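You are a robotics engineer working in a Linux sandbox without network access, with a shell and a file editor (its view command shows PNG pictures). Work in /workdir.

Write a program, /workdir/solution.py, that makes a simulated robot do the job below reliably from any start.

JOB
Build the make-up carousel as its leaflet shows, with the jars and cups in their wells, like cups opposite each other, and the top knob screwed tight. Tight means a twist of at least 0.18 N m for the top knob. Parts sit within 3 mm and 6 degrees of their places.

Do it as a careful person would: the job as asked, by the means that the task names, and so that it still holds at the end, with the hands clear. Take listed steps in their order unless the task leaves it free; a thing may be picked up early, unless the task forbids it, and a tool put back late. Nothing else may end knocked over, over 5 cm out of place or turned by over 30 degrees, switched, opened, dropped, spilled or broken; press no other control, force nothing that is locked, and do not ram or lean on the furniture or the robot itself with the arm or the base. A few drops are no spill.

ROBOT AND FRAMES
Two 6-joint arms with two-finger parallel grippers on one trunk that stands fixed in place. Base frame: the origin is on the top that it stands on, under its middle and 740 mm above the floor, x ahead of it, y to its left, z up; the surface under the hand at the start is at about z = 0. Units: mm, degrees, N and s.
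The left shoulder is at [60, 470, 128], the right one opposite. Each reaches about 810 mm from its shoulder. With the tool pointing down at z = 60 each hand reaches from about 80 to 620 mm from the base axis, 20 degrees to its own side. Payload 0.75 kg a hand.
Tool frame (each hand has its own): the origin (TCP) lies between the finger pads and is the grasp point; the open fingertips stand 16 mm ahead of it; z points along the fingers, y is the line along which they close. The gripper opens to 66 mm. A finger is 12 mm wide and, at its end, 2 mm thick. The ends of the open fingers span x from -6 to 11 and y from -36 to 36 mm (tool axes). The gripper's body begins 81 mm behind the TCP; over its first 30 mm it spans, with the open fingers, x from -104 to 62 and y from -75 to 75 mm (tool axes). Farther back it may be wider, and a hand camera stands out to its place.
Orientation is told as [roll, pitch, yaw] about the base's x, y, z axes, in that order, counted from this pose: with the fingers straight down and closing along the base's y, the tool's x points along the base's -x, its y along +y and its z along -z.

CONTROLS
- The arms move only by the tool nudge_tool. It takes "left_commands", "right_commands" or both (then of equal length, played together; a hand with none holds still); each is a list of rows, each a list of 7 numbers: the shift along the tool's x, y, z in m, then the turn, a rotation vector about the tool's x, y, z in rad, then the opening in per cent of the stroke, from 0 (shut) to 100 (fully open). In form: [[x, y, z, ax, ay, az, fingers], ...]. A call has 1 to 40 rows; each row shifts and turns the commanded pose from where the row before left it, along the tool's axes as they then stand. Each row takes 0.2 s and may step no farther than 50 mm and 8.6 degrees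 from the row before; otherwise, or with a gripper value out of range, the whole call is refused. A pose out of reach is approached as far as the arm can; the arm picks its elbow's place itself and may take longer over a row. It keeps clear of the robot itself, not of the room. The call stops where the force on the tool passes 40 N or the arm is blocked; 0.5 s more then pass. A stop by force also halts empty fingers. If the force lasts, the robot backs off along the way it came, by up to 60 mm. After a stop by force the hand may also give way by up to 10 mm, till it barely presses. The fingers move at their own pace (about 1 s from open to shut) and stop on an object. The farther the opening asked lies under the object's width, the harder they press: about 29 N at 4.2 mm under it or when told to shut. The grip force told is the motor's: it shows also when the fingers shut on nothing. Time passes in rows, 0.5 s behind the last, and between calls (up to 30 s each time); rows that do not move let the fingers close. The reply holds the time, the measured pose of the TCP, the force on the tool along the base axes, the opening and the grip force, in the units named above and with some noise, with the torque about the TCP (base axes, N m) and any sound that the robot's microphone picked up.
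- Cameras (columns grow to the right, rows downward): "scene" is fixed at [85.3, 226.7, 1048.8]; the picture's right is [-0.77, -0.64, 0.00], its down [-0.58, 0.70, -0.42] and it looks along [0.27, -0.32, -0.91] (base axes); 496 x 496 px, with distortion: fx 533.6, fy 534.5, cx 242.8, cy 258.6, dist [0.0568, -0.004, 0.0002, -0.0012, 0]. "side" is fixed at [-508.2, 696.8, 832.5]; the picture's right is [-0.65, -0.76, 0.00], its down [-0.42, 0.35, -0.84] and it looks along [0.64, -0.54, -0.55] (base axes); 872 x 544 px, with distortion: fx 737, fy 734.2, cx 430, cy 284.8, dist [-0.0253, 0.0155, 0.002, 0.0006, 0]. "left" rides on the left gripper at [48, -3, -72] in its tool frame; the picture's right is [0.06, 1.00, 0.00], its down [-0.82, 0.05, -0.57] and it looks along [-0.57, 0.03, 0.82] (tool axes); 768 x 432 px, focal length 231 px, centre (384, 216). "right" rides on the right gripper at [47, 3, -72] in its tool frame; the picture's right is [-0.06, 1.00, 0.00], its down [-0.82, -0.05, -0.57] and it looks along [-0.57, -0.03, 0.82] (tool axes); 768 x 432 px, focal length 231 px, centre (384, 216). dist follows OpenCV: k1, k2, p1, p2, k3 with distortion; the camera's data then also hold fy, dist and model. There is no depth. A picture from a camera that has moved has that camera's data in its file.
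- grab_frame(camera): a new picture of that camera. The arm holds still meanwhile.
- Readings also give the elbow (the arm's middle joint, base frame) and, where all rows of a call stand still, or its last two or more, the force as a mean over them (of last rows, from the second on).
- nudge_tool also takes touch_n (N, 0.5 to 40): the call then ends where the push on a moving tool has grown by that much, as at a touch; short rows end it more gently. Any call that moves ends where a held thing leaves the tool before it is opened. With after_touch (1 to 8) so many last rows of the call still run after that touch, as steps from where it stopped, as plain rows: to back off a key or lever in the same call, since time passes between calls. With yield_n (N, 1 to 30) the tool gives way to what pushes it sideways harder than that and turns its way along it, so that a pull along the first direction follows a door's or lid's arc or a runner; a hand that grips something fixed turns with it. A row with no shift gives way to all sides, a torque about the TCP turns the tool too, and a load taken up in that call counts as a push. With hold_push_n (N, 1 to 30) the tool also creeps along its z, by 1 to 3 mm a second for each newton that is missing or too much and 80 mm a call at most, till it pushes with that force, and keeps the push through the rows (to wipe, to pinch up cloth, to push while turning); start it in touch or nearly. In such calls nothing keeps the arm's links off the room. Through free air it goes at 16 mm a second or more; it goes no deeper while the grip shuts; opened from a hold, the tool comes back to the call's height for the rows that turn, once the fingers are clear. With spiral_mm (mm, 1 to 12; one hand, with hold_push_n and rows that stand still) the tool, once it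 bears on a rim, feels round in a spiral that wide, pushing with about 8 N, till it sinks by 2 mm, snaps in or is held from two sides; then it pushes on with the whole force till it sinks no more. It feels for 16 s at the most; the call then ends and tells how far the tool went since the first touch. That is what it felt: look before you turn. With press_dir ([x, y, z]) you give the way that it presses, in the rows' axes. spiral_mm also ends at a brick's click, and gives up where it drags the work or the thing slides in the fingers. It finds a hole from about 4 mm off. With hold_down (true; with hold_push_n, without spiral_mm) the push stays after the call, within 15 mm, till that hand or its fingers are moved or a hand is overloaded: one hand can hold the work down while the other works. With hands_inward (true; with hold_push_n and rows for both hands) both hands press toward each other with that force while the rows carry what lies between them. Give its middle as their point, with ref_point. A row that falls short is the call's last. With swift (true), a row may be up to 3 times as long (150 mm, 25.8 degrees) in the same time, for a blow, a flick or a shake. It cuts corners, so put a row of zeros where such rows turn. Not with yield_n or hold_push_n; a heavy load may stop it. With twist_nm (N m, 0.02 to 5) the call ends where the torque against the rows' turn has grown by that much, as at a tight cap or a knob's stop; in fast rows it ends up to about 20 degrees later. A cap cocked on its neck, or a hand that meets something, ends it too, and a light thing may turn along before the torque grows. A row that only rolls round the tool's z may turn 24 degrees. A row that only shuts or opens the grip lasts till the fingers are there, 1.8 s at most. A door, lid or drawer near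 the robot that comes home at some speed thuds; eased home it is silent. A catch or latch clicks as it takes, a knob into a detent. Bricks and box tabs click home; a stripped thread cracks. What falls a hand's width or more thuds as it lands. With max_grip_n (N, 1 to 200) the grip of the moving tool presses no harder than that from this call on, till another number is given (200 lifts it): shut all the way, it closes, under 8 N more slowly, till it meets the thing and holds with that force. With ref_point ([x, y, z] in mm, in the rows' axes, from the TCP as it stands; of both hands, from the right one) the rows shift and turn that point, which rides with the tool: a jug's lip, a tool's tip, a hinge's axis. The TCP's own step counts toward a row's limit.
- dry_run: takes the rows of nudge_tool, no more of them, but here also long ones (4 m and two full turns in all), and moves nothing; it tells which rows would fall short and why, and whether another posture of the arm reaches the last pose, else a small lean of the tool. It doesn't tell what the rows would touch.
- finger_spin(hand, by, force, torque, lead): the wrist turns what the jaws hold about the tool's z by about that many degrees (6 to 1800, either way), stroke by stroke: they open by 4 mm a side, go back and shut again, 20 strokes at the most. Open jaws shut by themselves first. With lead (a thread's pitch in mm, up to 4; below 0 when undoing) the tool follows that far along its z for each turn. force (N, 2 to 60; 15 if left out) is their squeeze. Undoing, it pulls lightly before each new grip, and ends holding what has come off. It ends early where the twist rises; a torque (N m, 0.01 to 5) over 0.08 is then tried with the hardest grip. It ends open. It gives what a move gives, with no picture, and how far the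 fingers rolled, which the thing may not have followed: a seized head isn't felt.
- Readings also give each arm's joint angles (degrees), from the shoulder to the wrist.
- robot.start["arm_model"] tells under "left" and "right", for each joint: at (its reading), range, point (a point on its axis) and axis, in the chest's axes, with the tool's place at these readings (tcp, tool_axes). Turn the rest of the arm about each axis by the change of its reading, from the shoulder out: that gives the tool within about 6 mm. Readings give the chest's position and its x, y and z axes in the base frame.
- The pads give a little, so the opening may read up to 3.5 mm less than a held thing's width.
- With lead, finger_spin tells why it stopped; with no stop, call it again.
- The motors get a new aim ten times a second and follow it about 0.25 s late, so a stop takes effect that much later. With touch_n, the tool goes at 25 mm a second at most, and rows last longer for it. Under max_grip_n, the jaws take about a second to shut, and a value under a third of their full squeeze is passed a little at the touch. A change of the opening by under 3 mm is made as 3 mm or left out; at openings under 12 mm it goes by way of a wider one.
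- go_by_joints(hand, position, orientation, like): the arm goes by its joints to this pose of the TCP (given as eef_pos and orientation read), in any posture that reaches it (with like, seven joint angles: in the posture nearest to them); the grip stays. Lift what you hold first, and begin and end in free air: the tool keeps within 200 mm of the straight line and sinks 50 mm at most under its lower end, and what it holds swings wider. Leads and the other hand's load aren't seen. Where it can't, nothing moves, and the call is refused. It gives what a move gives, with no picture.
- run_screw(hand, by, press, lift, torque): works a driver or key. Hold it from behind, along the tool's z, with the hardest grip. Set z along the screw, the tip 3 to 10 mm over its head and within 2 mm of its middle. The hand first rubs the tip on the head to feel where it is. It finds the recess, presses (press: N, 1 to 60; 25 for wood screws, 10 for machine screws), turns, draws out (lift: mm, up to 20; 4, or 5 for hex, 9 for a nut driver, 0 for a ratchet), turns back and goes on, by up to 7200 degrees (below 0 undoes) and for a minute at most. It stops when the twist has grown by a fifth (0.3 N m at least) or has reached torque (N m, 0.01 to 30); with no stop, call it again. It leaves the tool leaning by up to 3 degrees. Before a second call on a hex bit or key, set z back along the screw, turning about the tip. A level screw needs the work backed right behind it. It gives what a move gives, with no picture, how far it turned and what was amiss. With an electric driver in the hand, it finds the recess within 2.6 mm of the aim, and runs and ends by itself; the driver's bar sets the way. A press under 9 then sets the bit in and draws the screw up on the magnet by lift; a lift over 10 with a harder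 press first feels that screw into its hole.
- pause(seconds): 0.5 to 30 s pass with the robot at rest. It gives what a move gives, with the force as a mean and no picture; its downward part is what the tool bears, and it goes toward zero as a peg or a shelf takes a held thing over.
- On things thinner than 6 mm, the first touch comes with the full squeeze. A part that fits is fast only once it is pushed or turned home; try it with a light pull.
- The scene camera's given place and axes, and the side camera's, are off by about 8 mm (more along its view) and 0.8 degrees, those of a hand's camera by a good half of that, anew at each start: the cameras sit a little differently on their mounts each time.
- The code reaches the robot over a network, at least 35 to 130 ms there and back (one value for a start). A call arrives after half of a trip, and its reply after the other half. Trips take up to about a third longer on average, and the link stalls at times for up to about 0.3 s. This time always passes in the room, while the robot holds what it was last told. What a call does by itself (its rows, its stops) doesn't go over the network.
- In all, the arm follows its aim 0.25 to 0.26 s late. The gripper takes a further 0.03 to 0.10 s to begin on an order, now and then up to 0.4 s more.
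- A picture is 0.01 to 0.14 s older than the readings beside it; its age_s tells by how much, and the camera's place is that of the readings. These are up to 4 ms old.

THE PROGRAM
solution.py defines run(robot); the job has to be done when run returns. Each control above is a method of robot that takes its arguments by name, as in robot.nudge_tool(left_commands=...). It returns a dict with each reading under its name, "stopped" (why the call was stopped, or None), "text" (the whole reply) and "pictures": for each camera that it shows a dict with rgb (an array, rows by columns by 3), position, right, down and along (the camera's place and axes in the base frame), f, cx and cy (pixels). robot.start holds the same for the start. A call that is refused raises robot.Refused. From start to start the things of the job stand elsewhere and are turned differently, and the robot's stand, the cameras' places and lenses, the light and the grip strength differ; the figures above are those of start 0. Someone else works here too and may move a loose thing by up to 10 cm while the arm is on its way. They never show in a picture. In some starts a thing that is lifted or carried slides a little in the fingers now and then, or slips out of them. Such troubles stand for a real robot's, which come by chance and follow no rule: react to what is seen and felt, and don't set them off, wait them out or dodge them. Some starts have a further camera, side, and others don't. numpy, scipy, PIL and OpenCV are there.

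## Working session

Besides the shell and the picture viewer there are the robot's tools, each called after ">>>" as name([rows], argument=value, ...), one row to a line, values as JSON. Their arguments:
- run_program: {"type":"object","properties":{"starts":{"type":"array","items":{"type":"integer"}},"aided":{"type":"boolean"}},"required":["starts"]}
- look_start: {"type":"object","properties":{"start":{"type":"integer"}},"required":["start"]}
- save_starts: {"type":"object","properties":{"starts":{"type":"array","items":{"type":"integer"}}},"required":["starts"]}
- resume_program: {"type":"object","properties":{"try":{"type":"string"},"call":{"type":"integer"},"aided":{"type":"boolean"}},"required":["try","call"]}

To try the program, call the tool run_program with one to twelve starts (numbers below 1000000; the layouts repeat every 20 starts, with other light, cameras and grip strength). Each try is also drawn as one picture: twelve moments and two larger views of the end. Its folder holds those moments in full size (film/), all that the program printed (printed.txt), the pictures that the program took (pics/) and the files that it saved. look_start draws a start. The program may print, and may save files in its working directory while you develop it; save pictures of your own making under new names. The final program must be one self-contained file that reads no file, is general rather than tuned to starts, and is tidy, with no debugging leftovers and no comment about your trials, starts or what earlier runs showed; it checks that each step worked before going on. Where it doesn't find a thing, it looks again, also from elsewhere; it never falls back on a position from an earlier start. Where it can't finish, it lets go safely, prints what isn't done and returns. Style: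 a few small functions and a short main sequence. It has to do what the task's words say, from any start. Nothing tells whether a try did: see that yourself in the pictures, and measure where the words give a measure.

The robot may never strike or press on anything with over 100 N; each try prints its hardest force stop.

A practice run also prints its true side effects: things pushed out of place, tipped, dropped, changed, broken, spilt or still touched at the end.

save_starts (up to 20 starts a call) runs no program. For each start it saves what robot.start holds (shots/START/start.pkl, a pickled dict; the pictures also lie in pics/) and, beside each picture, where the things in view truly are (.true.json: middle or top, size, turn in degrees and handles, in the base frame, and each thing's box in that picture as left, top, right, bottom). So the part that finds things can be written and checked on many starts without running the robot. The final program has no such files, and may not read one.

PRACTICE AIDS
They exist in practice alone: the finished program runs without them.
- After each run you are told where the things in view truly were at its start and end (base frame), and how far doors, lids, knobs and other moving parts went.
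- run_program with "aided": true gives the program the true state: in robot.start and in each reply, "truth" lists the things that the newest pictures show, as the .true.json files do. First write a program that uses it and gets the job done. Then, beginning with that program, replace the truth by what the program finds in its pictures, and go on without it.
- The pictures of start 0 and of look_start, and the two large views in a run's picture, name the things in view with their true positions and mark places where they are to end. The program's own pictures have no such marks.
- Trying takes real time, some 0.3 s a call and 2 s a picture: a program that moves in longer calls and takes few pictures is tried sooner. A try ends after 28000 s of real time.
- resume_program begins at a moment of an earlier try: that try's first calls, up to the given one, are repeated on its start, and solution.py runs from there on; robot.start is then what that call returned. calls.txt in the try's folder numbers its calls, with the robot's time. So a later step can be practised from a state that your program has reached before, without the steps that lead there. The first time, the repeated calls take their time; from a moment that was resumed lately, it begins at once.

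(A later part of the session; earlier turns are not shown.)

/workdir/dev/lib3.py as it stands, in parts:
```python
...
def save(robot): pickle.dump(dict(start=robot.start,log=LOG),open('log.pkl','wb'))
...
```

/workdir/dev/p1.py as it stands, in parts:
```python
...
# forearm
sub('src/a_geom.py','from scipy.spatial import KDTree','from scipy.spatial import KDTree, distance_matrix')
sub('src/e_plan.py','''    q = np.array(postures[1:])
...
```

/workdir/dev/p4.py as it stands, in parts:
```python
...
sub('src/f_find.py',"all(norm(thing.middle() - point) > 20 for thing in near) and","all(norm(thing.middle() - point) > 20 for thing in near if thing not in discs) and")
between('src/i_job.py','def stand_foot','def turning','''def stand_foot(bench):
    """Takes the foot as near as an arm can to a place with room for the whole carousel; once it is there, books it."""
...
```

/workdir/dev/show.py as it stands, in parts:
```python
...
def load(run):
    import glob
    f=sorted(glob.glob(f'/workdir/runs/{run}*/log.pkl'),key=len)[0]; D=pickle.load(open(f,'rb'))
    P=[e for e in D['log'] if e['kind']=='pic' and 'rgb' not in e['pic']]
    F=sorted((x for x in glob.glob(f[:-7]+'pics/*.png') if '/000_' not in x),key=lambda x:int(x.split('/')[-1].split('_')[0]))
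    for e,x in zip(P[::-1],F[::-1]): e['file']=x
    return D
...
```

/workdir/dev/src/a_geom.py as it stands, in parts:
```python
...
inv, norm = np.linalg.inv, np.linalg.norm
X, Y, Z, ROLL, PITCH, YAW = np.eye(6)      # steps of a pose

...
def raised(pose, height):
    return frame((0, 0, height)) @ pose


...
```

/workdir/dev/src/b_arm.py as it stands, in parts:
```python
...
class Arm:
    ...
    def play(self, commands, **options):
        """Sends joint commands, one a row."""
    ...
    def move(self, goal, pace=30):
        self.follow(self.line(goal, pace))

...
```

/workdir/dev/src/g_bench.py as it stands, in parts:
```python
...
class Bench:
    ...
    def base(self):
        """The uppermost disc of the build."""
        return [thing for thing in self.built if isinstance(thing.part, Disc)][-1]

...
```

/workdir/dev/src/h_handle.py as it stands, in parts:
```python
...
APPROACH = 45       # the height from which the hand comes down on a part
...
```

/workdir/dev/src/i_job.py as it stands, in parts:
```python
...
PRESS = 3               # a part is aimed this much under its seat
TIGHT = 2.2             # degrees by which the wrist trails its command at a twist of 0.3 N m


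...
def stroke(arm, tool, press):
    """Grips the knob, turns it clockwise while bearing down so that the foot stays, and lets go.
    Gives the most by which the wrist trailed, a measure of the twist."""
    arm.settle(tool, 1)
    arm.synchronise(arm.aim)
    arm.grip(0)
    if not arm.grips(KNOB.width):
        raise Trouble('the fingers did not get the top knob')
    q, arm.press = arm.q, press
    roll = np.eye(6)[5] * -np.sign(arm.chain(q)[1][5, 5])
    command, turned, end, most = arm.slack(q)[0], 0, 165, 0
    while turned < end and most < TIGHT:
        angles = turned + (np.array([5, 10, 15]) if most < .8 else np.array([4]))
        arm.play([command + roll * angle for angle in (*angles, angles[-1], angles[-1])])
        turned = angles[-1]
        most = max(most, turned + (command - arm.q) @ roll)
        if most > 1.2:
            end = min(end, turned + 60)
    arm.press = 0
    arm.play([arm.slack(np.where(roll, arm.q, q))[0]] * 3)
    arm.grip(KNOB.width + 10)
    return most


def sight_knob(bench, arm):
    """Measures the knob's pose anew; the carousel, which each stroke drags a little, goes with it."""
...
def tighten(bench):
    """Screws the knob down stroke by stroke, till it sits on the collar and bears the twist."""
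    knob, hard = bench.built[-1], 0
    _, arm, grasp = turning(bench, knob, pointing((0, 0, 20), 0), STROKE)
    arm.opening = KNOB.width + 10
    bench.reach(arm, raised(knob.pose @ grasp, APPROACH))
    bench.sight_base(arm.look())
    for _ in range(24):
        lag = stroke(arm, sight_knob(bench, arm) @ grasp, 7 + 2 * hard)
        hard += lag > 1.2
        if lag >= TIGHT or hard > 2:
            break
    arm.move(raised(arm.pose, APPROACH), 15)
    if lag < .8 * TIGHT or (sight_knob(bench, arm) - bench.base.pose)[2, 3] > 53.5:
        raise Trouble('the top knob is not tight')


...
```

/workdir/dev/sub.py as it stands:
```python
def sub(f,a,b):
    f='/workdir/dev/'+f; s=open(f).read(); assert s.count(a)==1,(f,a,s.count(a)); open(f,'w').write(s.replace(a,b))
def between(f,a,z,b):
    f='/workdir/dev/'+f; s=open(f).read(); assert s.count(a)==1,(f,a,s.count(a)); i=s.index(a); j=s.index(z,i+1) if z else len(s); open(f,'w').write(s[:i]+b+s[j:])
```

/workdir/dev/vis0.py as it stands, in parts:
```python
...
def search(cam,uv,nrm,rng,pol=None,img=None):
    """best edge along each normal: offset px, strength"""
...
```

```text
truly, at the start (base frame, mm): carousel foot middle [412.0, 37.0, 91.0], turned -179.0 degrees; bearing ring middle [179.0, 251.0, 5.0], turned -167.0 degrees; spacer sleeve middle [440.0, 419.0, 16.0], turned -111.0 degrees; collar middle [272.0, 105.0, 13.0], turned 170.0 degrees; large tier middle [425.0, 240.0, 39.0], turned -90.0 degrees; small tier middle [440.0, -185.0, 29.0], turned -90.0 degrees; divider middle [365.0, -335.0, 31.0], turned -90.0 degrees; powder jar middle [302.0, -64.0, 23.0], turned -102.0 degrees; tall cup middle [372.0, -79.0, 27.0], turned 154.0 degrees; divider middle [410.0, -335.0, 31.0], turned -90.0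 degrees; powder jar middle [279.0, 185.0, 23.0], turned -139.0 degrees; low cup middle [333.0, -184.0, 21.0], turned -106.0 degrees; divider middle [455.0, -335.0, 31.0], turned -90.0 degrees; powder jar middle [280.0, 275.0, 23.0], turned -90.0 degrees; tall cup middle [256.0, -313.0, 27.0], turned -180.0 degrees; divider middle [500.0, -335.0, 31.0], turned -90.0 degrees
truly, at the end (base frame, mm): carousel foot middle [162.0, 5.0, 83.0], turned 74.0 degrees; bearing ring middle [162.0, 5.0, 19.0], turned 173.0 degrees; spacer sleeve middle [162.0, 6.0, 94.0], turned 174.0 degrees; collar middle [162.0, 5.0, 148.0], turned 32.0 degrees; large tier middle [162.0, 5.0, 55.0], turned -15.0 degrees; small tier middle [162.0, 6.0, 123.0], turned -18.0 degrees; divider middle [175.0, 52.0, 48.0], turned -105.0 degrees; powder jar middle [115.0, -23.0, 42.0], turned -134.0 degrees; tall cup middle [200.0, 25.0, 125.0], turned 123.0 degrees; divider middle [210.0, -7.0, 48.0], turned -14.0 degrees; powder jar middle [210.0, 34.0, 42.0], turned 151.0 degrees; low cup middle [143.0, 44.0, 119.0], turned -29.0 degrees; divider middle [150.0, -42.0, 48.0], turned -105.0 degrees; powder jar middle [190.0, -43.0, 42.0], turned -106.0 degrees; tall cup middle [124.0, -14.0, 125.0], turned 167.0 degrees; divider middle [115.0, 18.0, 48.0], turned 165.0 degrees
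 -0.2 0.1 -0.1 0.0] 0.92 1.00
   settle 3 [-0.2 -0.1 1.0]
   grip 28.30 32.50
 stroke 0.60 176.47 ft 0.07
   sight #791 [-0.3 0.1 -0.6 0.1 -0.0 0.0] 0.94 1.00
   settle 2 [0.4 -0.2 1.4]
   grip 28.70 32.30
 stroke 0.42 175.84 ft 0.05
   sight #809 [0.2 0.0 -0.6 0.1 -0.1 -0.0] 0.91 1.00
   settle 3 [0.0 0.2 2.1]
   grip 28.50 32.20
 stroke 0.57 175.21 ft 0.06
   sight #828 [0.1 0.1 -0.6 0.1 -0.0 -0.0] 0.96 1.00
   settle 2 [0.3 -0.7 -0.2]
   grip 28.70 31.70
 stroke 0.54 174.60 ft 0.06
   sight #846 [-0.2 0.1 -0.6 0.2 -0.0 0.0] 0.89 1.00
   settle 2 [0.7 -0.3 0.5]
   grip 28.30 32.00
 stroke 0.52 174.03 ft 0.06
   sight #864 [0.2 0.2 -0.5 0.1 -0.1 0.0] 0.92 1.00
   settle 2 [0.0 -0.5 1.6]
   grip 28.70 33.00
 stroke 0.49 173.58 ft 0.07
   sight #882 [0.1 0.0 -0.7 0.0 -0.0 -0.0] 0.91 1.00
   settle 2 [-0.4 0.5 2.6]
   grip 28.60 32.20
 stroke 1.01 172.88 ft 0.12
   sight #900 [-0.1 0.3 -0.5 0.1 -0.0 0.0] 0.91 1.00
   settle 2 [0.2 -0.9 -2.2]
   grip 28.30 32.40
 stroke 2.44 172.36 ft 0.37
   sight #914 [-0.0 0.0 -0.3 0.1 0.1 0.0] 0.96 1.00
The carousel is built and its knob is tight.



................................................................................................................................................................................................................................................................................................................................................................................................................................................................................................................................................................................................................................................................................................................................................................................................................................................................................................................................................................................................................................................................................................................................................................................................................................................
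SUMMARY t 1854.5 cpu 158 steps 20
616#292 held divider [0.9 2.2 -0.8 1.8 -0.5 -0.1] 0.95
794#380 rearrange powder jar [230.0 389.7 16.6] 90.77
840#399 rearrange powder jar [350.6 119.4 24.7] 90.45

start 123: the program ran to its end; ended at 2044 s after 1082 calls; force stops 0; side effects: none; picture: runs/037_start123/film.png
truly, at the start (base frame, mm): carousel foot middle [423.0, 57.0, 91.0], turned -8.0 degrees; bearing ring middle [132.0, 216.0, 5.0], turned 117.0 degrees; spacer sleeve middle [418.0, 404.0, 16.0], turned 102.0 degrees; collar middle [272.0, 77.0, 13.0], turned -90.0 degrees; large tier middle [425.0, 240.0, 39.0], turned -90.0 degrees; small tier middle [421.0, -183.0, 29.0], turned -171.0 degrees; divider middle [365.0, -335.0, 31.0], turned -90.0 degrees; powder jar middle [279.0, 33.0, 23.0], turned 4.0 degrees; tall cup middle [312.0, -114.0, 27.0], turned -7.0 degrees; divider middle [410.0, -335.0, 31.0], turned -90.0 degrees; powder jar middle [280.0, 210.0, 23.0], turned -90.0 degrees; low cup middle [290.0, -183.0, 21.0], turned -90.0 degrees; divider middle [455.0, -335.0, 31.0], turned -90.0 degrees; powder jar middle [280.0, 275.0, 23.0], turned -90.0 degrees; tall cup middle [278.0, -259.0, 27.0], turned -113.0 degrees; divider middle [500.0, -335.0, 31.0], turned -90.0 degrees
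truly, at the end (base frame, mm): carousel foot middle [172.0, 1.0, 83.0], turned -125.0 degrees; bearing ring middle [173.0, 2.0, 19.0], turned 115.0 degrees; spacer sleeve middle [173.0, 1.0, 94.0], turned -49.0 degrees; collar middle [172.0, 2.0, 148.0], turned -161.0 degrees; large tier middle [173.0, 1.0, 55.0], turned -139.0 degrees; small tier middle [173.0, 1.0, 123.0], turned -140.0 degrees; powder jar middle [116.0, 4.0, 42.0], turned -175.0 degrees; tall cup middle [215.0, -3.0, 125.0], turned -73.0 degrees; divider middle [134.0, -33.0, 48.0], turned -138.0 degrees; powder jar middle [169.0, -55.0, 42.0], turned 80.0 degrees; low cup middle [169.0, -42.0, 119.0], turned -64.0 degrees; divider middle [139.0, 39.0, 48.0], turned -49.0 degrees; powder jar middle [176.0, 57.0, 42.0], turned 37.0 degrees; tall cup middle [130.0, 4.0, 125.0], turned -156.0 degrees; divider middle [210.0, 34.0, 48.0], turned 41.0 degrees; powder jar middle [228.0, -3.0, 42.0], turned 146.0 degrees
  sight #939 [-0.2 0.1 -0.8 -0.0 -0.0 -0.0] 0.88 1.00
   settle 3 [-0.3 0.8 1.0]
   grip 28.10 32.80
 stroke 0.67 175.70 ft 0.08
   sight #958 [-0.1 -0.4 -0.6 -0.0 0.1 -0.0] 0.92 1.00
   settle 2 [0.2 0.6 3.3]
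   grip 28.90 33.00
 stroke 0.65 175.07 ft 0.08
   sight #976 [0.2 -0.0 -0.2 -0.1 -0.0 -0.0] 0.92 1.00
   settle 2 [0.3 0.3 -1.6]
   grip 28.10 33.20
 stroke 0.93 174.84 ft 0.06
   sight #1011 [-0.2 -0.9 -0.7 -0.0 0.0 -0.0] 0.91 1.00
   settle 2 [-0.0 0.1 1.5]
   grip 28.80 33.20
 stroke 0.60 174.13 ft 0.08
   sight #1029 [-0.0 -0.2 -0.5 -0.1 0.0 -0.0] 0.87 0.98
   settle 2 [-0.0 0.0 -0.2]
   grip 28.10 32.70
 stroke 0.79 173.61 ft 0.07
   sight #1047 [-0.1 0.1 -0.7 -0.1 0.0 -0.0] 0.88 1.00
   settle 2 [-0.4 0.2 -0.8]
   grip 28.80 33.10
 stroke 1.01 172.86 ft 0.13
   sight #1065 [-0.3 -0.4 -0.4 -0.1 0.1 -0.0] 0.88 1.00
   settle 3 [0.0 0.9 -0.3]
   grip 28.10 32.80
 stroke 2.34 172.46 ft 0.36
   sight #1077 [0.1 -0.0 -0.4 0.0 0.0 0.0] 0.96 1.00
The carousel is built and its knob is tight.



................................................................................................................................................................................................................................................................................................................................................................................................................................................................................................................................................................................................................................................................................................................................................................................................................................................................................................................................................................................................................................................................................................................................................................................................................................................
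SUMMARY t 2043.7 cpu 119 steps 20
223#98 set down: the foot has slipped
487#237 divider x2
1104#540 held small tier [-0.1 0.5 -3.3 0.4 0.2 -3.9] 0.83
1406#704 pick top knob: the right arm was stopped: stopped in row 6 (right hand): the held thing left the tool; the commanded pose is
```

```bash
cd /workdir; ls runs/037_start112 runs/037_start112/film; python3 -c "
from PIL import Image
im=Image.open('runs/037_start112/film.png'); print(im.size)
import glob
for f in sorted(glob.glob('runs/037_start112/film/*')): print(f, Image.open(f).size if f.endswith('png') else '')
"
```

```text
runs/037_start112:
calls.txt
film
film.png
log.pkl
pics
printed.txt
solution.py

runs/037_start112/film:
00_0s.png
01_47s.png
02_99s.png
03_204s.png
04_302s.png
05_485s.png
06_671s.png
07_980s.png
08_1145s.png
09_1410s.png
10_1648s.png
11_1940s.png
(1280, 1000)
runs/037_start112/film/00_0s.png (640, 400)
runs/037_start112/film/01_47s.png (640, 400)
runs/037_start112/film/02_99s.png (640, 400)
runs/037_start112/film/03_204s.png (640, 400)
runs/037_start112/film/04_302s.png (640, 400)
runs/037_start112/film/05_485s.png (640, 400)
runs/037_start112/film/06_671s.png (640, 400)
runs/037_start112/film/07_980s.png (640, 400)
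runs/037_start112/film/08_1145s.png (640, 400)
runs/037_start112/film/09_1410s.png (640, 400)
runs/037_start112/film/10_1648s.png (640, 400)
runs/037_start112/film/11_1940s.png (640, 400)
```

View /workdir/runs/037_start113/film.png

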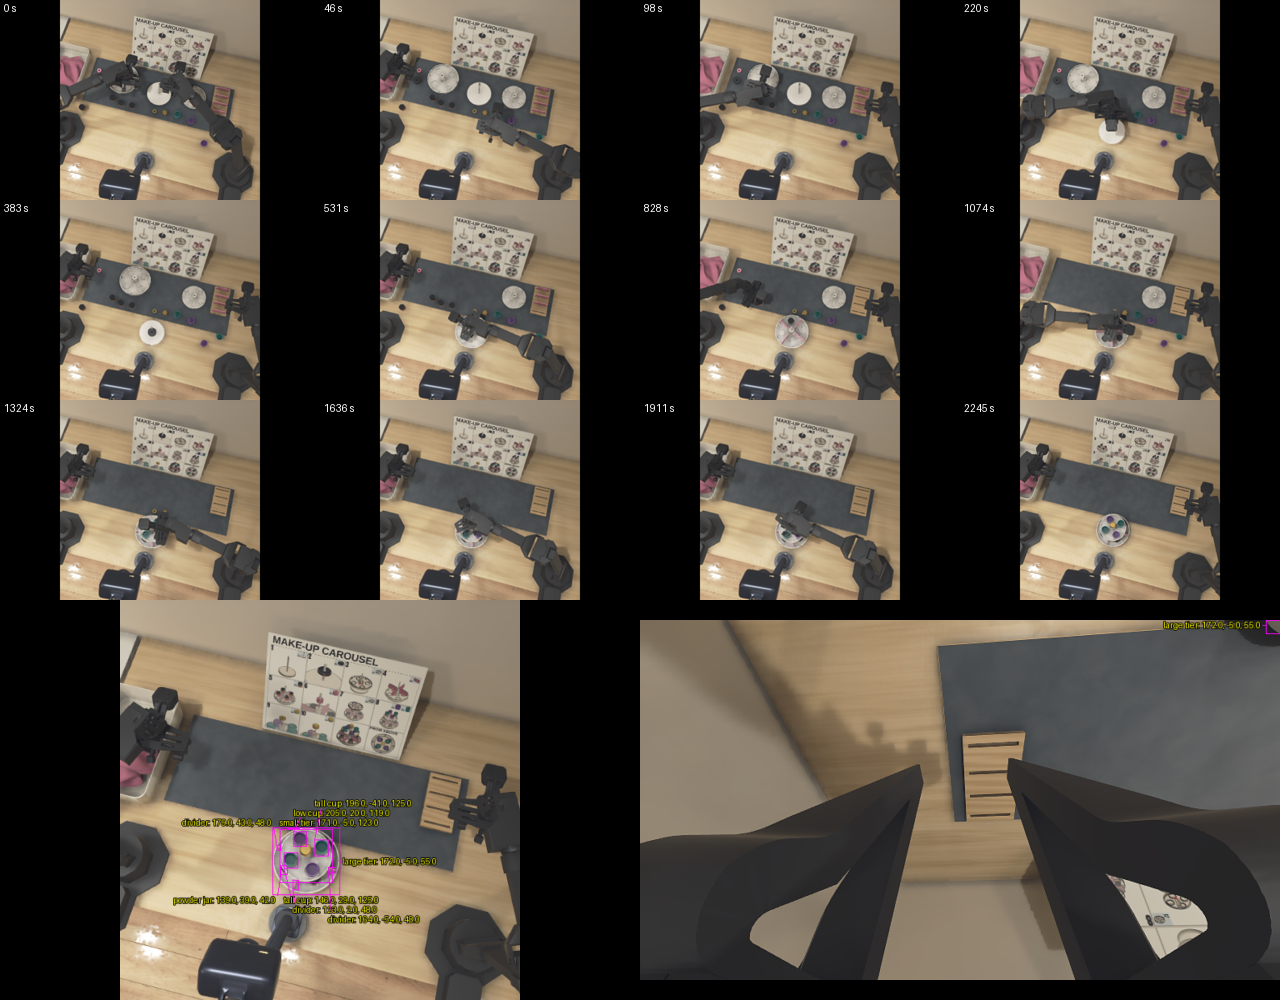

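```bash
cd /workdir; cat > dev/ends.py <<'E'
"""montage of the last hand pictures of runs"""
import sys,glob,os,re
from PIL import Image,ImageDraw
runs=sorted(glob.glob('/workdir/runs/%s_*'%sys.argv[1]))
W,H=400,290
M=Image.new('RGB',(W*4,H*((len(runs)+3)//4)))
for i,r in enumerate(runs):
    f=sorted([p for p in glob.glob(r+'/pics/*.png') if re.search('left|right',os.path.basename(p))],key=lambda p:int(re.match(r'\d+',os.path.basename(p)).group()))[-1]
    im=Image.open(f).convert('RGB').crop((244,40,524,243)).resize((W,H),Image.LANCZOS)
    im=im.point(lambda v:int(255*(v/255)**.75))
    ImageDraw.Draw(im).text((4,4),r.split('/')[-1],fill='yellow'); M.paste(im,(i%4*W,i//4*H))
M.save('/tmp/m.png')
E
python3 dev/ends.py 037; ls runs/037_start112/pics | tail -3
```

```text
961_left.png
982_left.json
982_left.png
```

View /tmp/m.png

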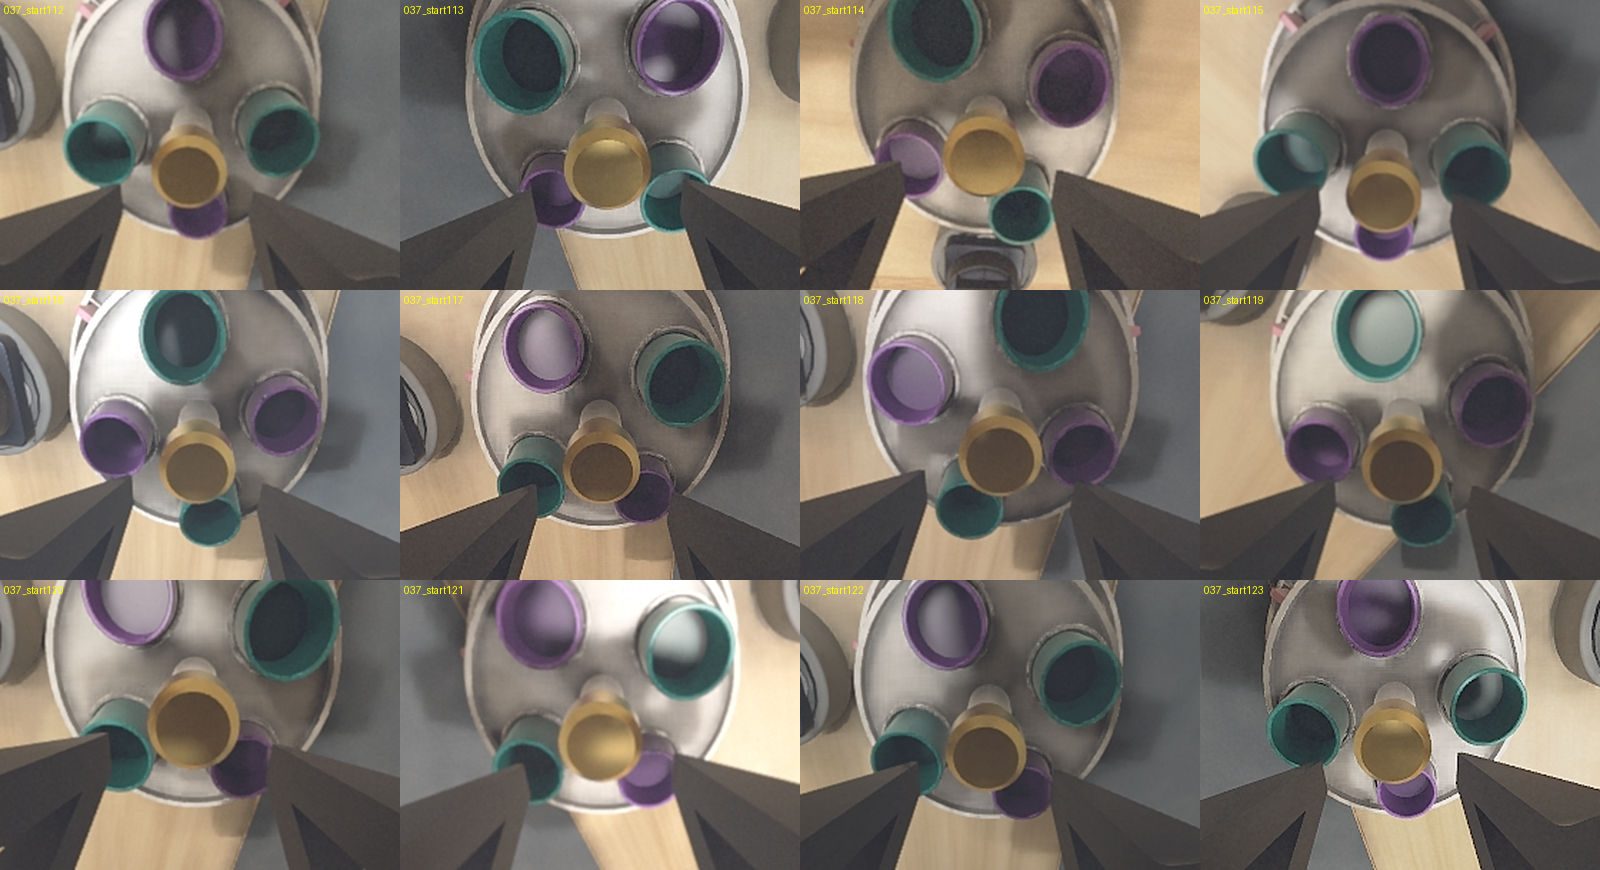

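```bash
cd /workdir/runs; f(){ echo "=== $1"; grep -n -B$3 -A$4 -- "$2" 037_start$1/printed.txt | grep -v '^[0-9]*-\.\.\.' | cut -c1-330 | head -$5; }; f 112 '^!!' 4 6 14; f 113 '^!! 299' 7 5 16;  f 113 '^!! 1948' 12 22 40; f 115 '^!! 267' 14 8 26
```

```text
=== 112
18- pick bearing ring left [349.1 393.1 8.0] tilt 0.00 lean 0.00 yaw 79.99 t 229.90
19-   sight #107 [1.0 -0.5 -2.1 -0.1 0.0 0.0] 0.70 1.00
20-   settle 1 [-0.0 -0.0 0.5]
21-   sight #110 [-3.7 3.3 0.5 0.0 0.0 0.0] 0.14 1.00
22:!! 248#110 pick bearing ring: the bearing ring is no longer there
23-Trouble: the bearing ring is no longer there.
24-survey 14 pictures [247.5 -400.5] [526.5 436.5] lar(425,243,8) sma(443,-180,8) div(370,-330,11) div(460,-330,11) div(415,-330,11) div(504,-329,11) rin(288,322,8) tal(283,-105,8) tal(113,-304,0) low(328,-267,8) jar(200,374,0) jar(275,121,8) jar(288,265,8) jar(281,212,8) kno(342,-181,8) sle(453,419,8) col(337,-117,8) low(251,-4
25- plan bearing ring -1.20 0 cpu 0.75
26- pick bearing ring left [288.2 322.1 8.0] tilt 0.00 lean 0.00 yaw -60.01 t 304.70
27-   sight #157 [0.9 -0.7 -0.8 -0.1 0.0 -0.0] 0.72 1.00
28-   settle 1 [0.5 1.0 -0.0]
=== 113
31-   base #129 [0.1 0.2 -0.3 0.1 0.0 -0.2] 0.94 1.00
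32-   seated #129 [0.0 -0.9 -1.6 -2.7 -1.4 -0.0] 0.88 1.00
33-STEP 2 call 131 t 288.70
34- plan large tier -7.82 0 cpu 0.23
35-   base #135 [-0.2 -0.2 -0.4 0.0 0.0 -0.0] 0.89 0.78
36- pick large tier left [425.5 237.8 8.0] tilt 0.00 lean 0.00 yaw -29.91 t 292.70
37-   sight #139 [-1.3 0.7 -0.8 1.3 -0.6 0.3] 0.14 0.76
38:!! 299#139 pick large tier: the large tier is no longer there
39-Trouble: the large tier is no longer there.
40-survey 14 pictures [247.5 -406.5] [526.5 430.5] lar(432,167,8) sma(418,-185,8) div(455,-336,11) div(365,-336,11) div(410,-336,11) div(501,-336,11) tal(290,-116,8) low(277,-198,8) low(173,-291,0) jar(202,410,0) jar(296,261,8) jar(280,142,8) jar(280,207,8) kno(285,-44,8) sle(440,387,8) col(282,13,8) tal(237,-363,4/19)
41- plan large tier -7.81 0 cpu 0.27
42-   base #186 [-0.2 -0.4 -0.3 0.1 -0.0 -0.0] 0.98 0.79
43- pick large tier left [432.3 167.3 8.0] tilt 0.00 lean 0.00 yaw -39.81 t 394.90
=== 113
404- stroke 0.74 173.09 ft 0.06
405-   sight #928 [-0.3 -0.2 -0.7 0.1 0.0 -0.0] 0.92 1.00
406-   settle 2 [-0.2 0.8 0.8]
407-   grip 29.10 23.10
408- stroke 0.55 172.42 ft 0.05
409-   sight #946 [0.0 -0.1 -0.7 0.0 0.0 0.0] 0.95 1.00
410-   settle 2 [0.7 0.7 1.7]
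411-   grip 28.20 22.90
412- stroke 1.88 171.72 ft 0.27
413-   sight #974 [0.3 -0.8 -0.1 -0.1 -0.1 0.0] 0.87 1.00
414-   settle 1 [-0.4 -0.2 1.7]
415-   grip 29.10 23.10
416:!! 1948#994 stroke: the right arm was stopped: stopped in row 3 (right hand): the held thing left the tool; the commanded pose is 
417-Trouble: the right arm was stopped: stopped in row 3 (right hand): the held thing left the tool; the commanded pose is now the measured one.
418-survey 14 pictures [247.5 -406.5] [526.5 430.5]
419-   base #1042 [-0.2 -0.7 -0.1 0.0 0.1 -0.3] 0.78 0.34
420-   sight #1043 [0.6 -0.3 0.2 -0.0 0.1 0.0] 0.90 1.00
421-   settle 1 [-0.4 -0.5 1.5]
422-   grip 28.80 23.20
423-!! 2043#1062 stroke: the left arm was stopped: stopped in row 3 (left hand): the held thing left the tool; the commanded pose is no
424-Trouble: the left arm was stopped: stopped in row 3 (left hand): the held thing left the tool; the commanded pose is now the measured one.
425-survey 14 pictures [247.5 -406.5] [526.5 430.5]
426-   base #1110 [0.2 -0.1 -0.2 -0.0 0.0 0.1] 0.82 0.31
427-   sight #1111 [0.6 -0.3 0.2 0.0 0.0 -0.0] 0.92 1.00
428-   settle 2 [-0.3 -0.2 -0.0]
429-   grip 28.20 22.80
430-!! 2144#1129 stroke: the left arm was stopped: stopped in row 3 (left hand): the held thing left the tool; the commanded pose is no
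431-Trouble: the left arm was stopped: stopped in row 3 (left hand): the held thing left the tool; the commanded pose is now the measured one.
432-survey 14 pictures [247.5 -406.5] [526.5 430.5]
433-   base #1174 [0.0 0.2 -0.5 0.0 0.0 3.5] 0.85 0.32
434-   sight #1175 [0.4 0.1 -0.2 -0.1 -0.0 -0.0] 0.83 1.00
435-   settle 3 [0.3 0.6 -1.0]
436-   grip 29.10 22.70
437- stroke 2.45 171.75 ft 0.30
438-   sight #1187 [0.2 -0.4 0.2 -0.2 -0.0 -0.0] 0.94 1.00
=== 115
14-   move [1.1 0.2 1.5] [-0.3 2.0 -7.4]
15-   move [1.1 1.4 1.9] [-0.7 2.7 -2.1]
16-   sight #103 [0.4 -0.2 0.4 0.1 -0.6 -0.0] 0.94 0.68
17-STEP 1 call 103 t 238.50
18- plan bearing ring -1.49 0 cpu 0.89
19- pick bearing ring left [351.3 385.4 8.0] tilt 0.00 lean 0.00 yaw -0.00 t 238.50
20-   sight #107 [0.5 -0.1 -1.0 -0.1 0.1 -0.0] 0.64 1.00
21-   settle 1 [-0.6 -0.1 0.2]
22-   sight #110 [0.3 0.0 -0.1 -0.1 -0.0 -0.0] 0.65 1.00
23-   move [-0.7 0.2 0.6] [-1.5 -0.1 2.8]
24-   grip 47.00 22.00
25- insert [163.5 4.4 14.0] yaw -85.09
26-   held 47.0 #117 [-0.2 0.1 -0.2 -0.1 -0.3 -0.0] 0.86 0.85
27-   base #117 [2.7 -1.5 0.1 0.0 -0.0 0.0] 0.10 0.60
28:!! 267#117 insert bearing ring: the carousel is no longer there
29-Trouble: the carousel is no longer there.
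30- set down [360.0 66.0 8.0]
31-   held 47.0 #122 [-0.2 -0.0 0.4 1.1 0.0 0.0] 0.61 0.84
32-   move [-0.0 -0.1 1.4] [1.5 -1.7 0.4]
33-   move [0.1 -0.3 1.0] [0.9 -0.7 -0.3]
34-   sight #127 [0.5 0.4 -0.7 0.0 -0.0 0.0] 0.48 1.00
35-survey 14 pictures [244.5 -406.5] [523.5 430.5] lar(425,235,8) sma(414,-191,8) div(362,-339,11) div(407,-339,11) div(452,-340,11) div(496,-340,11) rin(360,66,8) tal(287,-119,8) tal(149,-350,0) low(287,-187,8) low(291,-405,8) jar(272,114,8) jar(300,272,8) jar(251,331,8) jar(303,194,8) kno(283,-4,8) sle(401,390,8) col(284,-56,8
36- pick foot left [133.2 73.8 0.0] tilt 0.00 lean 0.00 yaw -81.86 t 350.40
```

```bash
cd /workdir/runs; f(){ echo "=== $1"; grep -n -B$3 -A$4 -- "$2" 037_start$1/printed.txt | grep -v '^[0-9]*-\.\.\.' | cut -c1-330 | head -$5; }; grep -m1 ^survey 037_start119/printed.txt; f 119 '^!! 865' 8 6 16; f 119 '^!! 1437' 5 5 12; grep -m1 ^survey 037_start123/printed.txt; f 123 '^!! 223' 12 22 40; f 123 '^!! 1406' 10 25 40; f 123 '^!! 487' 22 4 30
```

```text
survey 26 pictures [244.5 -499.5] [523.5 337.5] lar(420,144,8) sma(440,-279,8) foo(388,-80,8) div(367,-430,11) div(412,-429,11) div(457,-429,11) div(502,-428,11) rin(186,195,0) tal(324,-186,8) tal(305,-389,8) low(290,-278,8) jar(276,112,8) jar(275,177,8) jar(287,33,8) jar(221,310,0) kno(281,-118,8) sle(436,330,8) col(269,-19,8) low(246,-500,7/28)
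=== 119
188-   grip 25.20 29.00
189-   base #405 [0.0 -0.1 -0.2 0.2 0.0 -2.4] 0.79 0.48
190- pick powder jar left [222.0 311.0 0.0] tilt 0.00 lean 12.00 yaw -80.00 t 851.30
191-   sight #409 [0.1 -0.4 1.6 -0.1 -0.0 0.0] 0.73 1.00
192-   settle 1 [0.3 0.9 -0.6]
193-   sight #412 [0.0 0.5 0.7 -0.1 0.0 0.0] 0.65 1.00
194-   move [-0.4 -0.2 -0.7] [1.2 -0.7 -0.4]
195-   grip 35.80 17.70
196:!! 865#414 pick powder jar: the fingers did not get the powder jar
197-Trouble: the fingers did not get the powder jar.
198-survey 14 pictures [244.5 -499.5] [523.5 337.5] sma(440,-279,8) tal(306,-389,8) tal(324,-186,8) low(290,-279,8) jar(219,310,0) kno(281,-118,8) sle(436,330,8) col(269,-20,8) low(246,-501,5/25)
199- plan powder jar -7.34 0 cpu 1.27
200- pick powder jar left [219.7 310.4 0.0] tilt 0.00 lean 12.00 yaw -100.06 t 923.50
201-   sight #462 [0.1 0.1 2.0 -0.0 0.1 -0.0] 0.79 1.00
202-   settle 1 [-0.0 0.6 -0.0]
=== 119
340-   seated #692 [0.7 0.7 -1.5 1.7 -3.1 -0.2] 0.77 1.00
341-STEP 18 call 694 t 1431.60
342- plan top knob -1.00 0 cpu 0.36
343- pick top knob right [281.8 -118.5 8.0] tilt 0.00 lean 0.00 yaw 60.00 t 1431.60
344-   sight #698 [0.5 3.6 0.0 -0.0 0.0 0.0] 0.04 1.00
345:!! 1437#698 pick top knob: the top knob is no longer there
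346-Trouble: the top knob is no longer there.
347-survey 14 pictures [244.5 -499.5] [523.5 337.5] kno(310,-211,8)
348- plan top knob -0.91 0 cpu 0.39
349- pick top knob right [310.3 -211.9 8.0] tilt 0.00 lean 0.00 yaw 40.00 t 1492.60
350-   sight #742 [0.7 0.5 -1.0 -0.0 0.0 -0.0] 0.90 1.00
survey 26 pictures [241.5 -406.5] [520.5 430.5] lar(421,237,8) sma(415,-185,8) foo(418,54,8) div(448,-337,11) div(359,-337,11) div(403,-337,11) div(493,-337,11) rin(129,214,0) tal(272,-260,8) tal(306,-115,8) low(284,-184,8) low(140,-243,0) jar(277,391,8) jar(275,30,8) jar(276,208,8) jar(277,273,8) kno(377,-69,8) sle(415,401,8) col(267,74,8)
=== 123
1-STEP 0 call 2 t 1.60
2-calibrated 23 0.45
3-calibrated 30 0.55
4-survey 26 pictures [241.5 -406.5] [520.5 430.5] lar(421,237,8) sma(415,-185,8) foo(418,54,8) div(448,-337,11) div(359,-337,11) div(403,-337,11) div(493,-337,11) rin(129,214,0) tal(272,-260,8) tal(306,-115,8) low(284,-184,8) low(140,-243,0) jar(277,391,8) jar(275,30,8) jar(276,208,8) jar(277,273,8) kno(377,-69,8) sle(415,401,8)
5- pick foot left [418.6 54.6 8.0] tilt 0.00 lean 24.00 yaw -59.00 t 154.00
6-   sight #87 [1.2 -3.0 -0.0 3.5 2.0 -0.0] 0.79 0.65
7-   settle 2 [-0.5 0.1 1.2]
8-   sight #91 [0.0 0.7 0.4 -0.4 -0.1 0.0] 0.85 0.69
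9-   move [-0.4 -0.2 0.6] [-0.5 0.6 -1.5]
10-   grip 5.20 33.60
11- set down [162.0 3.0 0.0]
12:!! 223#98 set down: the foot has slipped
13-Trouble: the foot has slipped.
14-survey 14 pictures [241.5 -406.5] [520.5 430.5] lar(421,237,8) sma(415,-185,8) foo(169,3,0) div(358,-336,11) div(403,-337,11) div(448,-337,11) div(494,-337,11) rin(129,215,0) tal(272,-260,8) tal(306,-115,8) low(284,-184,8) low(140,-243,0) jar(275,31,8) jar(277,391,8) jar(277,208,8) jar(277,273,8) kno(377,-69,8) sle(415,401,8)
15-STEP 1 call 139 t 284.10
16- plan bearing ring -1.07 0 cpu 1.20
17- pick bearing ring left [129.3 215.2 0.0] tilt 0.00 lean 0.00 yaw -80.03 t 284.10
18-   sight #146 [-0.2 -1.7 -1.3 0.1 -0.0 0.0] 0.86 1.00
19-   settle 1 [-0.2 -0.2 -1.0]
20-   sight #149 [0.5 -0.1 0.0 0.0 -0.0 0.0] 0.86 1.00
21-   move [-1.2 1.2 0.9] [-0.3 0.8 -0.3]
22-   grip 45.40 33.50
23- insert [169.3 3.6 14.0] yaw -79.92
24-   held 45.4 #156 [-0.1 -0.2 0.1 -0.2 -0.5 -0.0] 0.87 0.83
25-   base #156 [0.1 -0.6 0.1 -0.0 0.1 0.1] 0.79 0.64
26-   settle 5 [-0.2 -0.3 0.6]
27-   move [-0.2 0.0 -2.2] [-0.5 2.2 -1.5]
28-   move [-0.5 0.1 1.2] [0.4 -0.8 -2.6]
29-   base #166 [-0.5 0.3 0.0 0.0 0.1 -0.0] 0.94 1.00
30-   seated #166 [0.9 -1.0 -1.3 -2.5 -2.1 0.0] 0.86 1.00
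31-STEP 2 call 168 t 351.70
32- plan large tier -7.76 0 cpu 0.22
33-   base #172 [0.2 0.2 -0.4 0.0 0.1 -0.0] 0.90 0.79
34- pick large tier left [421.8 237.2 8.0] tilt 0.00 lean 0.00 yaw -40.28 t 355.80
=== 123
324-   base #687 [0.0 0.4 0.2 -0.1 -0.0 -0.3] 0.72 0.39
325-   seated #687 [0.8 -0.0 -1.4 -0.0 -2.2 0.0] 0.68 1.00
326-STEP 18 call 689 t 1380.60
327- plan top knob -1.22 0 cpu 0.33
328- pick top knob right [377.3 -70.0 8.0] tilt 0.00 lean 0.00 yaw 60.00 t 1380.60
329-   sight #696 [-0.3 0.2 -1.0 0.0 0.0 0.0] 0.96 1.00
330-   settle 2 [-0.4 -0.7 0.2]
331-   sight #700 [0.2 0.3 -0.3 0.0 -0.0 -0.0] 0.91 1.00
332-   move [0.3 0.4 0.5] [0.2 0.6 0.3]
333-   grip 28.80 33.20
334:!! 1406#704 pick top knob: the right arm was stopped: stopped in row 6 (right hand): the held thing left the tool; the commanded pose is 
335-Trouble: the right arm was stopped: stopped in row 6 (right hand): the held thing left the tool; the commanded pose is now the measured one.
336-survey 14 pictures [241.5 -406.5] [520.5 430.5] kno(377,-69,8)
337- plan top knob -1.26 0 cpu 0.34
338- pick top knob right [377.3 -69.9 8.0] tilt 0.00 lean 0.00 yaw 40.00 t 1462.80
339-   sight #749 [-0.2 0.1 -1.0 -0.0 0.0 -0.0] 0.96 1.00
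340-   settle 1 [-0.4 0.7 2.7]
341-   sight #752 [-0.0 -0.0 -0.0 0.0 0.1 -0.0] 0.92 1.00
342-   move [-0.8 0.5 1.4] [0.7 1.6 -0.3]
343-   grip 28.90 32.60
344- insert [169.7 2.9 160.0] yaw 110.44
345-   held 28.9 #759 [0.1 0.0 0.1 -0.1 -0.6 -0.0] 0.92 0.68
346-   base #759 [-0.7 -0.1 0.8 0.0 0.0 0.3] 0.92 0.21
347-   settle 2 [0.1 -0.2 1.1]
348-   move [0.1 1.0 2.6] [1.5 4.2 4.2]
349-   move [0.2 0.9 2.3] [-0.1 3.7 -0.7]
350-   move [0.0 0.6 2.0] [0.7 3.4 -2.8]
351-   base #767 [0.1 -0.0 0.0 0.0 0.0 0.7] 0.97 0.34
352-   seated #767 [-0.1 0.8 -0.5 0.2 0.1 -0.0] 0.94 1.00
353-STEP 19 call 769 t 1515.20
354-   base #773 [-0.3 0.1 0.0 -0.0 0.0 -0.8] 0.94 0.28
355-   sight #774 [0.2 -0.2 -0.8 -0.1 0.0 0.0] 0.91 1.00
356-   settle 1 [-0.6 0.7 -5.5]
357-   grip 28.10 33.40
358- stroke 0.74 179.18 ft 0.08
359-   sight #791 [-0.0 0.0 -0.6 -0.0 0.0 -0.0] 0.88 1.00
=== 123
46-   seated #197 [-0.0 0.5 0.0 -0.2 -0.2 0.7] 0.82 0.93
47-STEP 3 call 199 t 408.90
48- plan divider -2.74 0 cpu 0.39
49- pick divider right [359.0 -336.5 11.0] tilt 0.00 lean 10.00 yaw 90.11 t 408.90
50-   sight #206 [0.2 -0.3 0.0 0.1 0.0 -0.3] 0.78 1.00
51-   settle 1 [-0.2 -0.2 0.0]
52-   sight #209 [0.1 -0.1 0.1 0.1 0.0 0.0] 0.97 1.00
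53-   move [-0.7 -0.1 1.6] [-0.4 -0.8 -0.2]
54-   grip 2.90 33.50
55- insert [218.8 4.7 28.0] yaw 1.04
56-   held 2.9 #216 [0.2 0.0 0.6 0.0 -0.1 -0.3] 0.89 0.63
57-   base #216 [-0.8 0.6 -0.3 -0.1 -0.0 -0.1] 0.85 0.44
58-   settle 7 [0.3 -0.5 2.4]
59-   move [1.1 1.7 5.2] [0.6 0.8 4.0]
60-   move [2.6 1.4 10.2] [0.7 1.0 3.5]
61-   held 2.9 #227 [-1.0 -0.2 -1.4 0.3 1.0 0.6] 1.00 0.67
62-   base #227 [-0.4 -0.7 -0.1 0.0 0.1 0.5] 0.80 0.51
63-   settle 6 [0.3 0.1 2.6]
64-   move [-1.1 0.7 -0.4] [2.8 4.8 0.3]
65-   move [0.4 0.8 -0.4] [1.9 1.3 0.3]
66-   move [1.8 0.4 -1.0] [2.0 2.0 -0.6]
67-   move [2.8 0.6 2.9] [0.7 -0.4 0.1]
68:!! 487#237 divider x2
69-   base #240 [0.3 0.7 -0.1 -0.1 -0.1 0.4] 0.83 0.49
70-   seated #240 [1.4 0.0 1.0 0.1 -1.5 -0.4] 0.88 0.90
71-STEP 4 call 242 t 495.60
72- plan divider -6.57 0 cpu 0.82
```

```bash
cd /workdir/dev; python3 - <<'E'
from sub import *
f='src/i_job.py'
sub(f,'''    while turned < end and most < TIGHT:
        angles = turned + (np.array([5, 10, 15]) if most < .8 else np.array([4]))
        arm.play([command + roll * angle for angle in (*angles, angles[-1], angles[-1])])
        turned = angles[-1]
        most = max(most, turned + (command - arm.q) @ roll)
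        if most > 1.2:
            end = min(end, turned + 60)
''','''    with contextlib.suppress(Trouble):      # weak fingers skid round a tight knob, which stops the arm
        while turned < end and most < TIGHT:
            angles = turned + (np.array([5, 10, 15]) if most < .8 else np.array([4]))
            arm.play([command + roll * angle for angle in (*angles, angles[-1], angles[-1])])
            turned = angles[-1]
            most = max(most, turned + (command - arm.q) @ roll)
            if most > SNUG:
                end = min(end, turned + 60)
''')
sub(f,'''    knob, hard = bench.built[-1], 0
''','''    knob, hard = bench.built[-1], []
''')
sub(f,'''        lag = stroke(arm, sight_knob(bench, arm) @ grasp, 7 + 2 * hard)
        hard += lag > 1.2
        if lag >= TIGHT or hard > 2:
            break
    arm.move(raised(arm.pose, APPROACH), 15)
    if lag < .8 * TIGHT or (sight_knob(bench, arm) - bench.base.pose)[2, 3] > 53.5:
''','''        lag = stroke(arm, sight_knob(bench, arm) @ grasp, 7 + 2 * len(hard))
        if lag > SNUG:
            hard.append(lag)
            arm.move(raised(arm.pose, APPROACH), 15)
        if lag >= TIGHT or len(hard) > 2:
            break
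    if max(hard, default=0) < .8 * TIGHT or (sight_knob(bench, arm) - bench.base.pose)[2, 3] > 53.5:
''')
sub(f,'''TIGHT = 2.2             # degrees by which the wrist trails its command at a twist of 0.3 N m
''','''SNUG, TIGHT = 1.2, 2.2  # degrees by which the wrist trails its command at twists of 0.12 and 0.3 N m
''')
E
python3 - <<'E'
import pickle,numpy as np
np.set_printoptions(suppress=True,precision=2,linewidth=200)
for run,lo,hi in (('037_start113',946,995),('037_start115',945,992),('037_start119',1029,1060)):
    D=pickle.load(open(f'/workdir/runs/{run}/log.pkl','rb')); print(run)
    print(' '.join('%.2f'%abs(e['commands'][-1][5]-e['q'][5]) for e in D['log'] if e['kind']=='move' and lo<e['call']<hi))
    print(' '.join('%.1f'%e['width'] for e in D['log'] if e['kind']=='move' and lo<e['call']<hi))
E
```

```text
037_start113
0.01 0.21 0.29 0.40 0.37 1.07 1.18 1.80 1.79 1.78 1.71 1.88 1.58 0.59 0.58 0.87 1.14 0.61 0.87 0.08 0.14 0.91 0.48 0.30 0.15 0.03 0.16 1.40 2.10 1.96 1.93 0.96 0.98 0.88 1.47 1.68 0.50 0.44 0.04 0.48 0.30 0.59 0.29
40.0 28.2 28.2 28.2 28.2 28.2 28.2 28.2 28.2 28.2 28.5 28.8 28.8 28.5 28.2 27.9 27.9 27.3 26.7 25.7 24.8 24.8 14.6 14.6 40.6 40.6 29.1 28.2 28.2 28.5 28.8 28.5 28.2 27.9 27.9 27.9 27.3 27.0 26.0 25.4 24.8 24.5 0.0
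037_start115
0.17 0.02 1.63 1.48 1.99 1.88 2.12 1.97 1.51 0.82 1.19 1.51 1.60 1.80 0.31 0.01 0.03 0.64 0.03 0.08 0.19 0.13 0.00 1.71 1.08 0.74 1.29 1.63 1.66 0.76 0.72 0.78 0.47 1.05 1.44 1.40 0.09 0.03 0.62 0.29 0.11
40.0 28.5 28.5 28.5 28.5 28.3 28.5 28.6 28.8 28.5 28.2 27.8 27.8 27.8 27.0 26.6 25.6 25.3 25.3 40.3 40.3 40.3 28.2 29.0 28.3 28.2 27.8 27.8 27.8 28.2 27.5 27.2 26.7 26.4 26.2 25.9 24.8 23.7 22.9 22.7 39.8
037_start119
0.14 0.00 0.04 0.01 0.31 0.27 0.26 0.54 0.46 0.51 1.01 0.91 1.29 1.39 1.29 0.63 1.32 1.82 1.37 2.11 2.16 2.08 0.73 1.24 1.03 1.61 0.06 0.07
40.3 40.3 40.3 28.8 28.8 28.8 28.8 28.8 28.8 28.8 28.8 28.8 28.8 28.8 28.8 28.3 28.0 28.0 28.0 28.0 28.0 28.0 28.0 27.7 27.2 27.2 27.2 40.0
```

```bash
cd /workdir/dev; python3 - <<'E'
from sub import *
f='src/i_job.py'
sub(f,'''    with contextlib.suppress(Trouble):      # weak fingers skid round a tight knob, which stops the arm
        while turned < end and most < TIGHT:
            angles = turned + (np.array([5, 10, 15]) if most < .8 else np.array([4]))
            arm.play([command + roll * angle for angle in (*angles, angles[-1], angles[-1])])
            turned = angles[-1]
            most = max(most, turned + (command - arm.q) @ roll)
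            if most > SNUG:
                end = min(end, turned + 60)
''','''    while turned < end and most < TIGHT and arm.width > width - 1.4:        # weak fingers skid off a tight knob
        angles = turned + (np.array([5, 10, 15]) if most < .8 else np.array([4]))
        arm.play([command + roll * angle for angle in (*angles, angles[-1], angles[-1])])
        turned = angles[-1]
        most = max(most, turned + (command - arm.q) @ roll)
        if most > SNUG:
            end = min(end, turned + 60)
''')
sub(f,'''    q, arm.press = arm.q, press
''','''    q, width, arm.press = arm.q, arm.width, press
''')
sub('src/a_geom.py','X, Y, Z, ROLL, PITCH, YAW = np.eye(6)      # steps of a pose','X, Y, _, ROLL, PITCH, YAW = np.eye(6)      # steps of a pose')
E
grep -n '\bZ\b' src/*.py dbg.py off.py | head; python3 - <<'E'
import pickle,numpy as np,glob
# range of the opening within free strokes
for run in sorted(glob.glob('/workdir/runs/037_*')):
    D=pickle.load(open(run+'/log.pkl','rb')); out=[]; cur=[]
    for e in D['log']:
        if e['tag']=='stroke':
            if e['kind']=='move' and e['width']<33: cur.append(e['width'])
            elif cur: out.append(cur[0]-min(cur)); cur=[]
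    print(run[-3:],' '.join('%.1f'%v for v in out))
E
grep -n '^STEP 1[89]' ../runs/037_start113/printed.txt ../runs/037_start115/printed.txt; cat e30.py e32.py | head -30
```

```text
112 0.0 0.0 0.3 0.0 0.3 0.0 0.0 0.0 0.0 0.0 0.3 0.0 0.0
113 0.0 0.0 0.0 0.0 0.0 0.0 0.0 0.0 0.0 0.0 0.0 0.3 13.6 29.1 28.8 28.2 0.9
114 0.3 0.0 0.1 0.0 0.2 0.2 0.2 0.1 0.2 0.1 0.0 0.0 0.7
115 0.0 0.0 0.0 0.0 0.0 0.0 0.0 0.0 0.0 0.0 0.0 0.0 3.2 5.5 5.6 3.8 3.7
116 0.0 0.0 0.0 0.0 0.0 0.0 0.0 0.0 0.0 0.0 0.0 0.0 0.8
117 0.0 0.0 0.0 0.0 0.0 0.1 0.0 0.0 0.0 0.0 0.0 0.0 0.6
118 0.0 0.0 0.0 0.0 0.3 0.0 0.0 0.0 0.0 0.0 0.0 0.3 0.0
119 0.0 0.3 0.0 0.0 0.0 0.0 0.3 0.3 0.0 0.0 0.0 0.0 1.6 0.3
120 0.0 0.0 0.0 0.0 0.0 0.0 0.4 0.0 0.4 0.0 0.0 0.0 0.0
121 0.0 0.0 0.0 0.0 0.0 0.0 0.0 0.0 0.0 0.0 0.0 0.0 0.0
122 0.1 0.1 0.1 0.0 0.0 0.1 0.0 0.2 0.0 0.0 0.1 0.1 0.4
123 0.0 0.0 0.2 0.0 0.0 0.0 0.0 0.0 0.0 0.0 0.0 0.0 0.0
../runs/037_start113/printed.txt:342:STEP 18 call 683 t 1377.70
../runs/037_start113/printed.txt:359:STEP 19 call 710 t 1435.00
../runs/037_start115/printed.txt:344:STEP 18 call 665 t 1376.50
../runs/037_start115/printed.txt:374:STEP 19 call 714 t 1479.80
def run(robot):
    b=Bench(robot); arm=b.arms[0]; out=[]
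    travel(arm,pointing((250,400,200),-80,10),b.obstacles()); arm.synchronise(arm.aim)
    def probe(goal):
        rows=[]; aim=arm.aim
        for g in (raised(goal,80),goal):
            s=gap(inv(aim)@g,np.eye(4)); rows.append([*(s[:3]/1000).tolist(),*np.radians(s[3:]).tolist(),85.]); aim=g
        return robot.dry_run(left_commands=rows)
    r=probe(pointing((203,411,20),-80,24)); print({k:v for k,v in r.items() if k!='pictures'})
    r=probe(pointing((260,411,20),-80,24)); print(r['text'])
    rng=np.random.default_rng(0)
    while len(out)<260:
        a=np.radians(rng.uniform(-100,0)); d=rng.uniform(140,260)
        g=pointing((60+d*np.cos(a),470+d*np.sin(a),rng.uniform(12,60)),rng.uniform(-180,180),rng.choice([0,12,-12,24,-24,45,-45]))
        q=arm.solve(g)
        if q is None or abs(q[5])>150: continue
        out.append((g,q,probe(g)['text']))
    pickle.dump(out,open('probe.pkl','wb'))
# practice only: cups and knob are turned over on purpose, to get pictures of them
def run2(robot):
    bench=Bench(robot); survey(bench,[0,45]); CHECK.append(state(bench)); first=list(bench.loose)
    for part,n in ((TALL,3),(LOW,3),(KNOB,3),(TALL,1),(LOW,1),(JAR,1)):
        try:
            t=min((t for t in first if t.part is part),key=lambda t:tilt(t.pose)); first.remove(t); t.pose=t.pose@part.resting((0,180,0))
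            for _ in range(n):
                if tilt(t.pose)>30: rearrange(bench,t); t=bench.loose[-1]
            note('put',part.name,t.pose[:3,3],tilt(t.pose))
        except Exception as e: traceback.print_exc(limit=-1,file=__import__('sys').stdout); let_go(bench)
    CHECK.append(state(bench))
    for yaw in (0,45,-45): survey(bench,[yaw])
```

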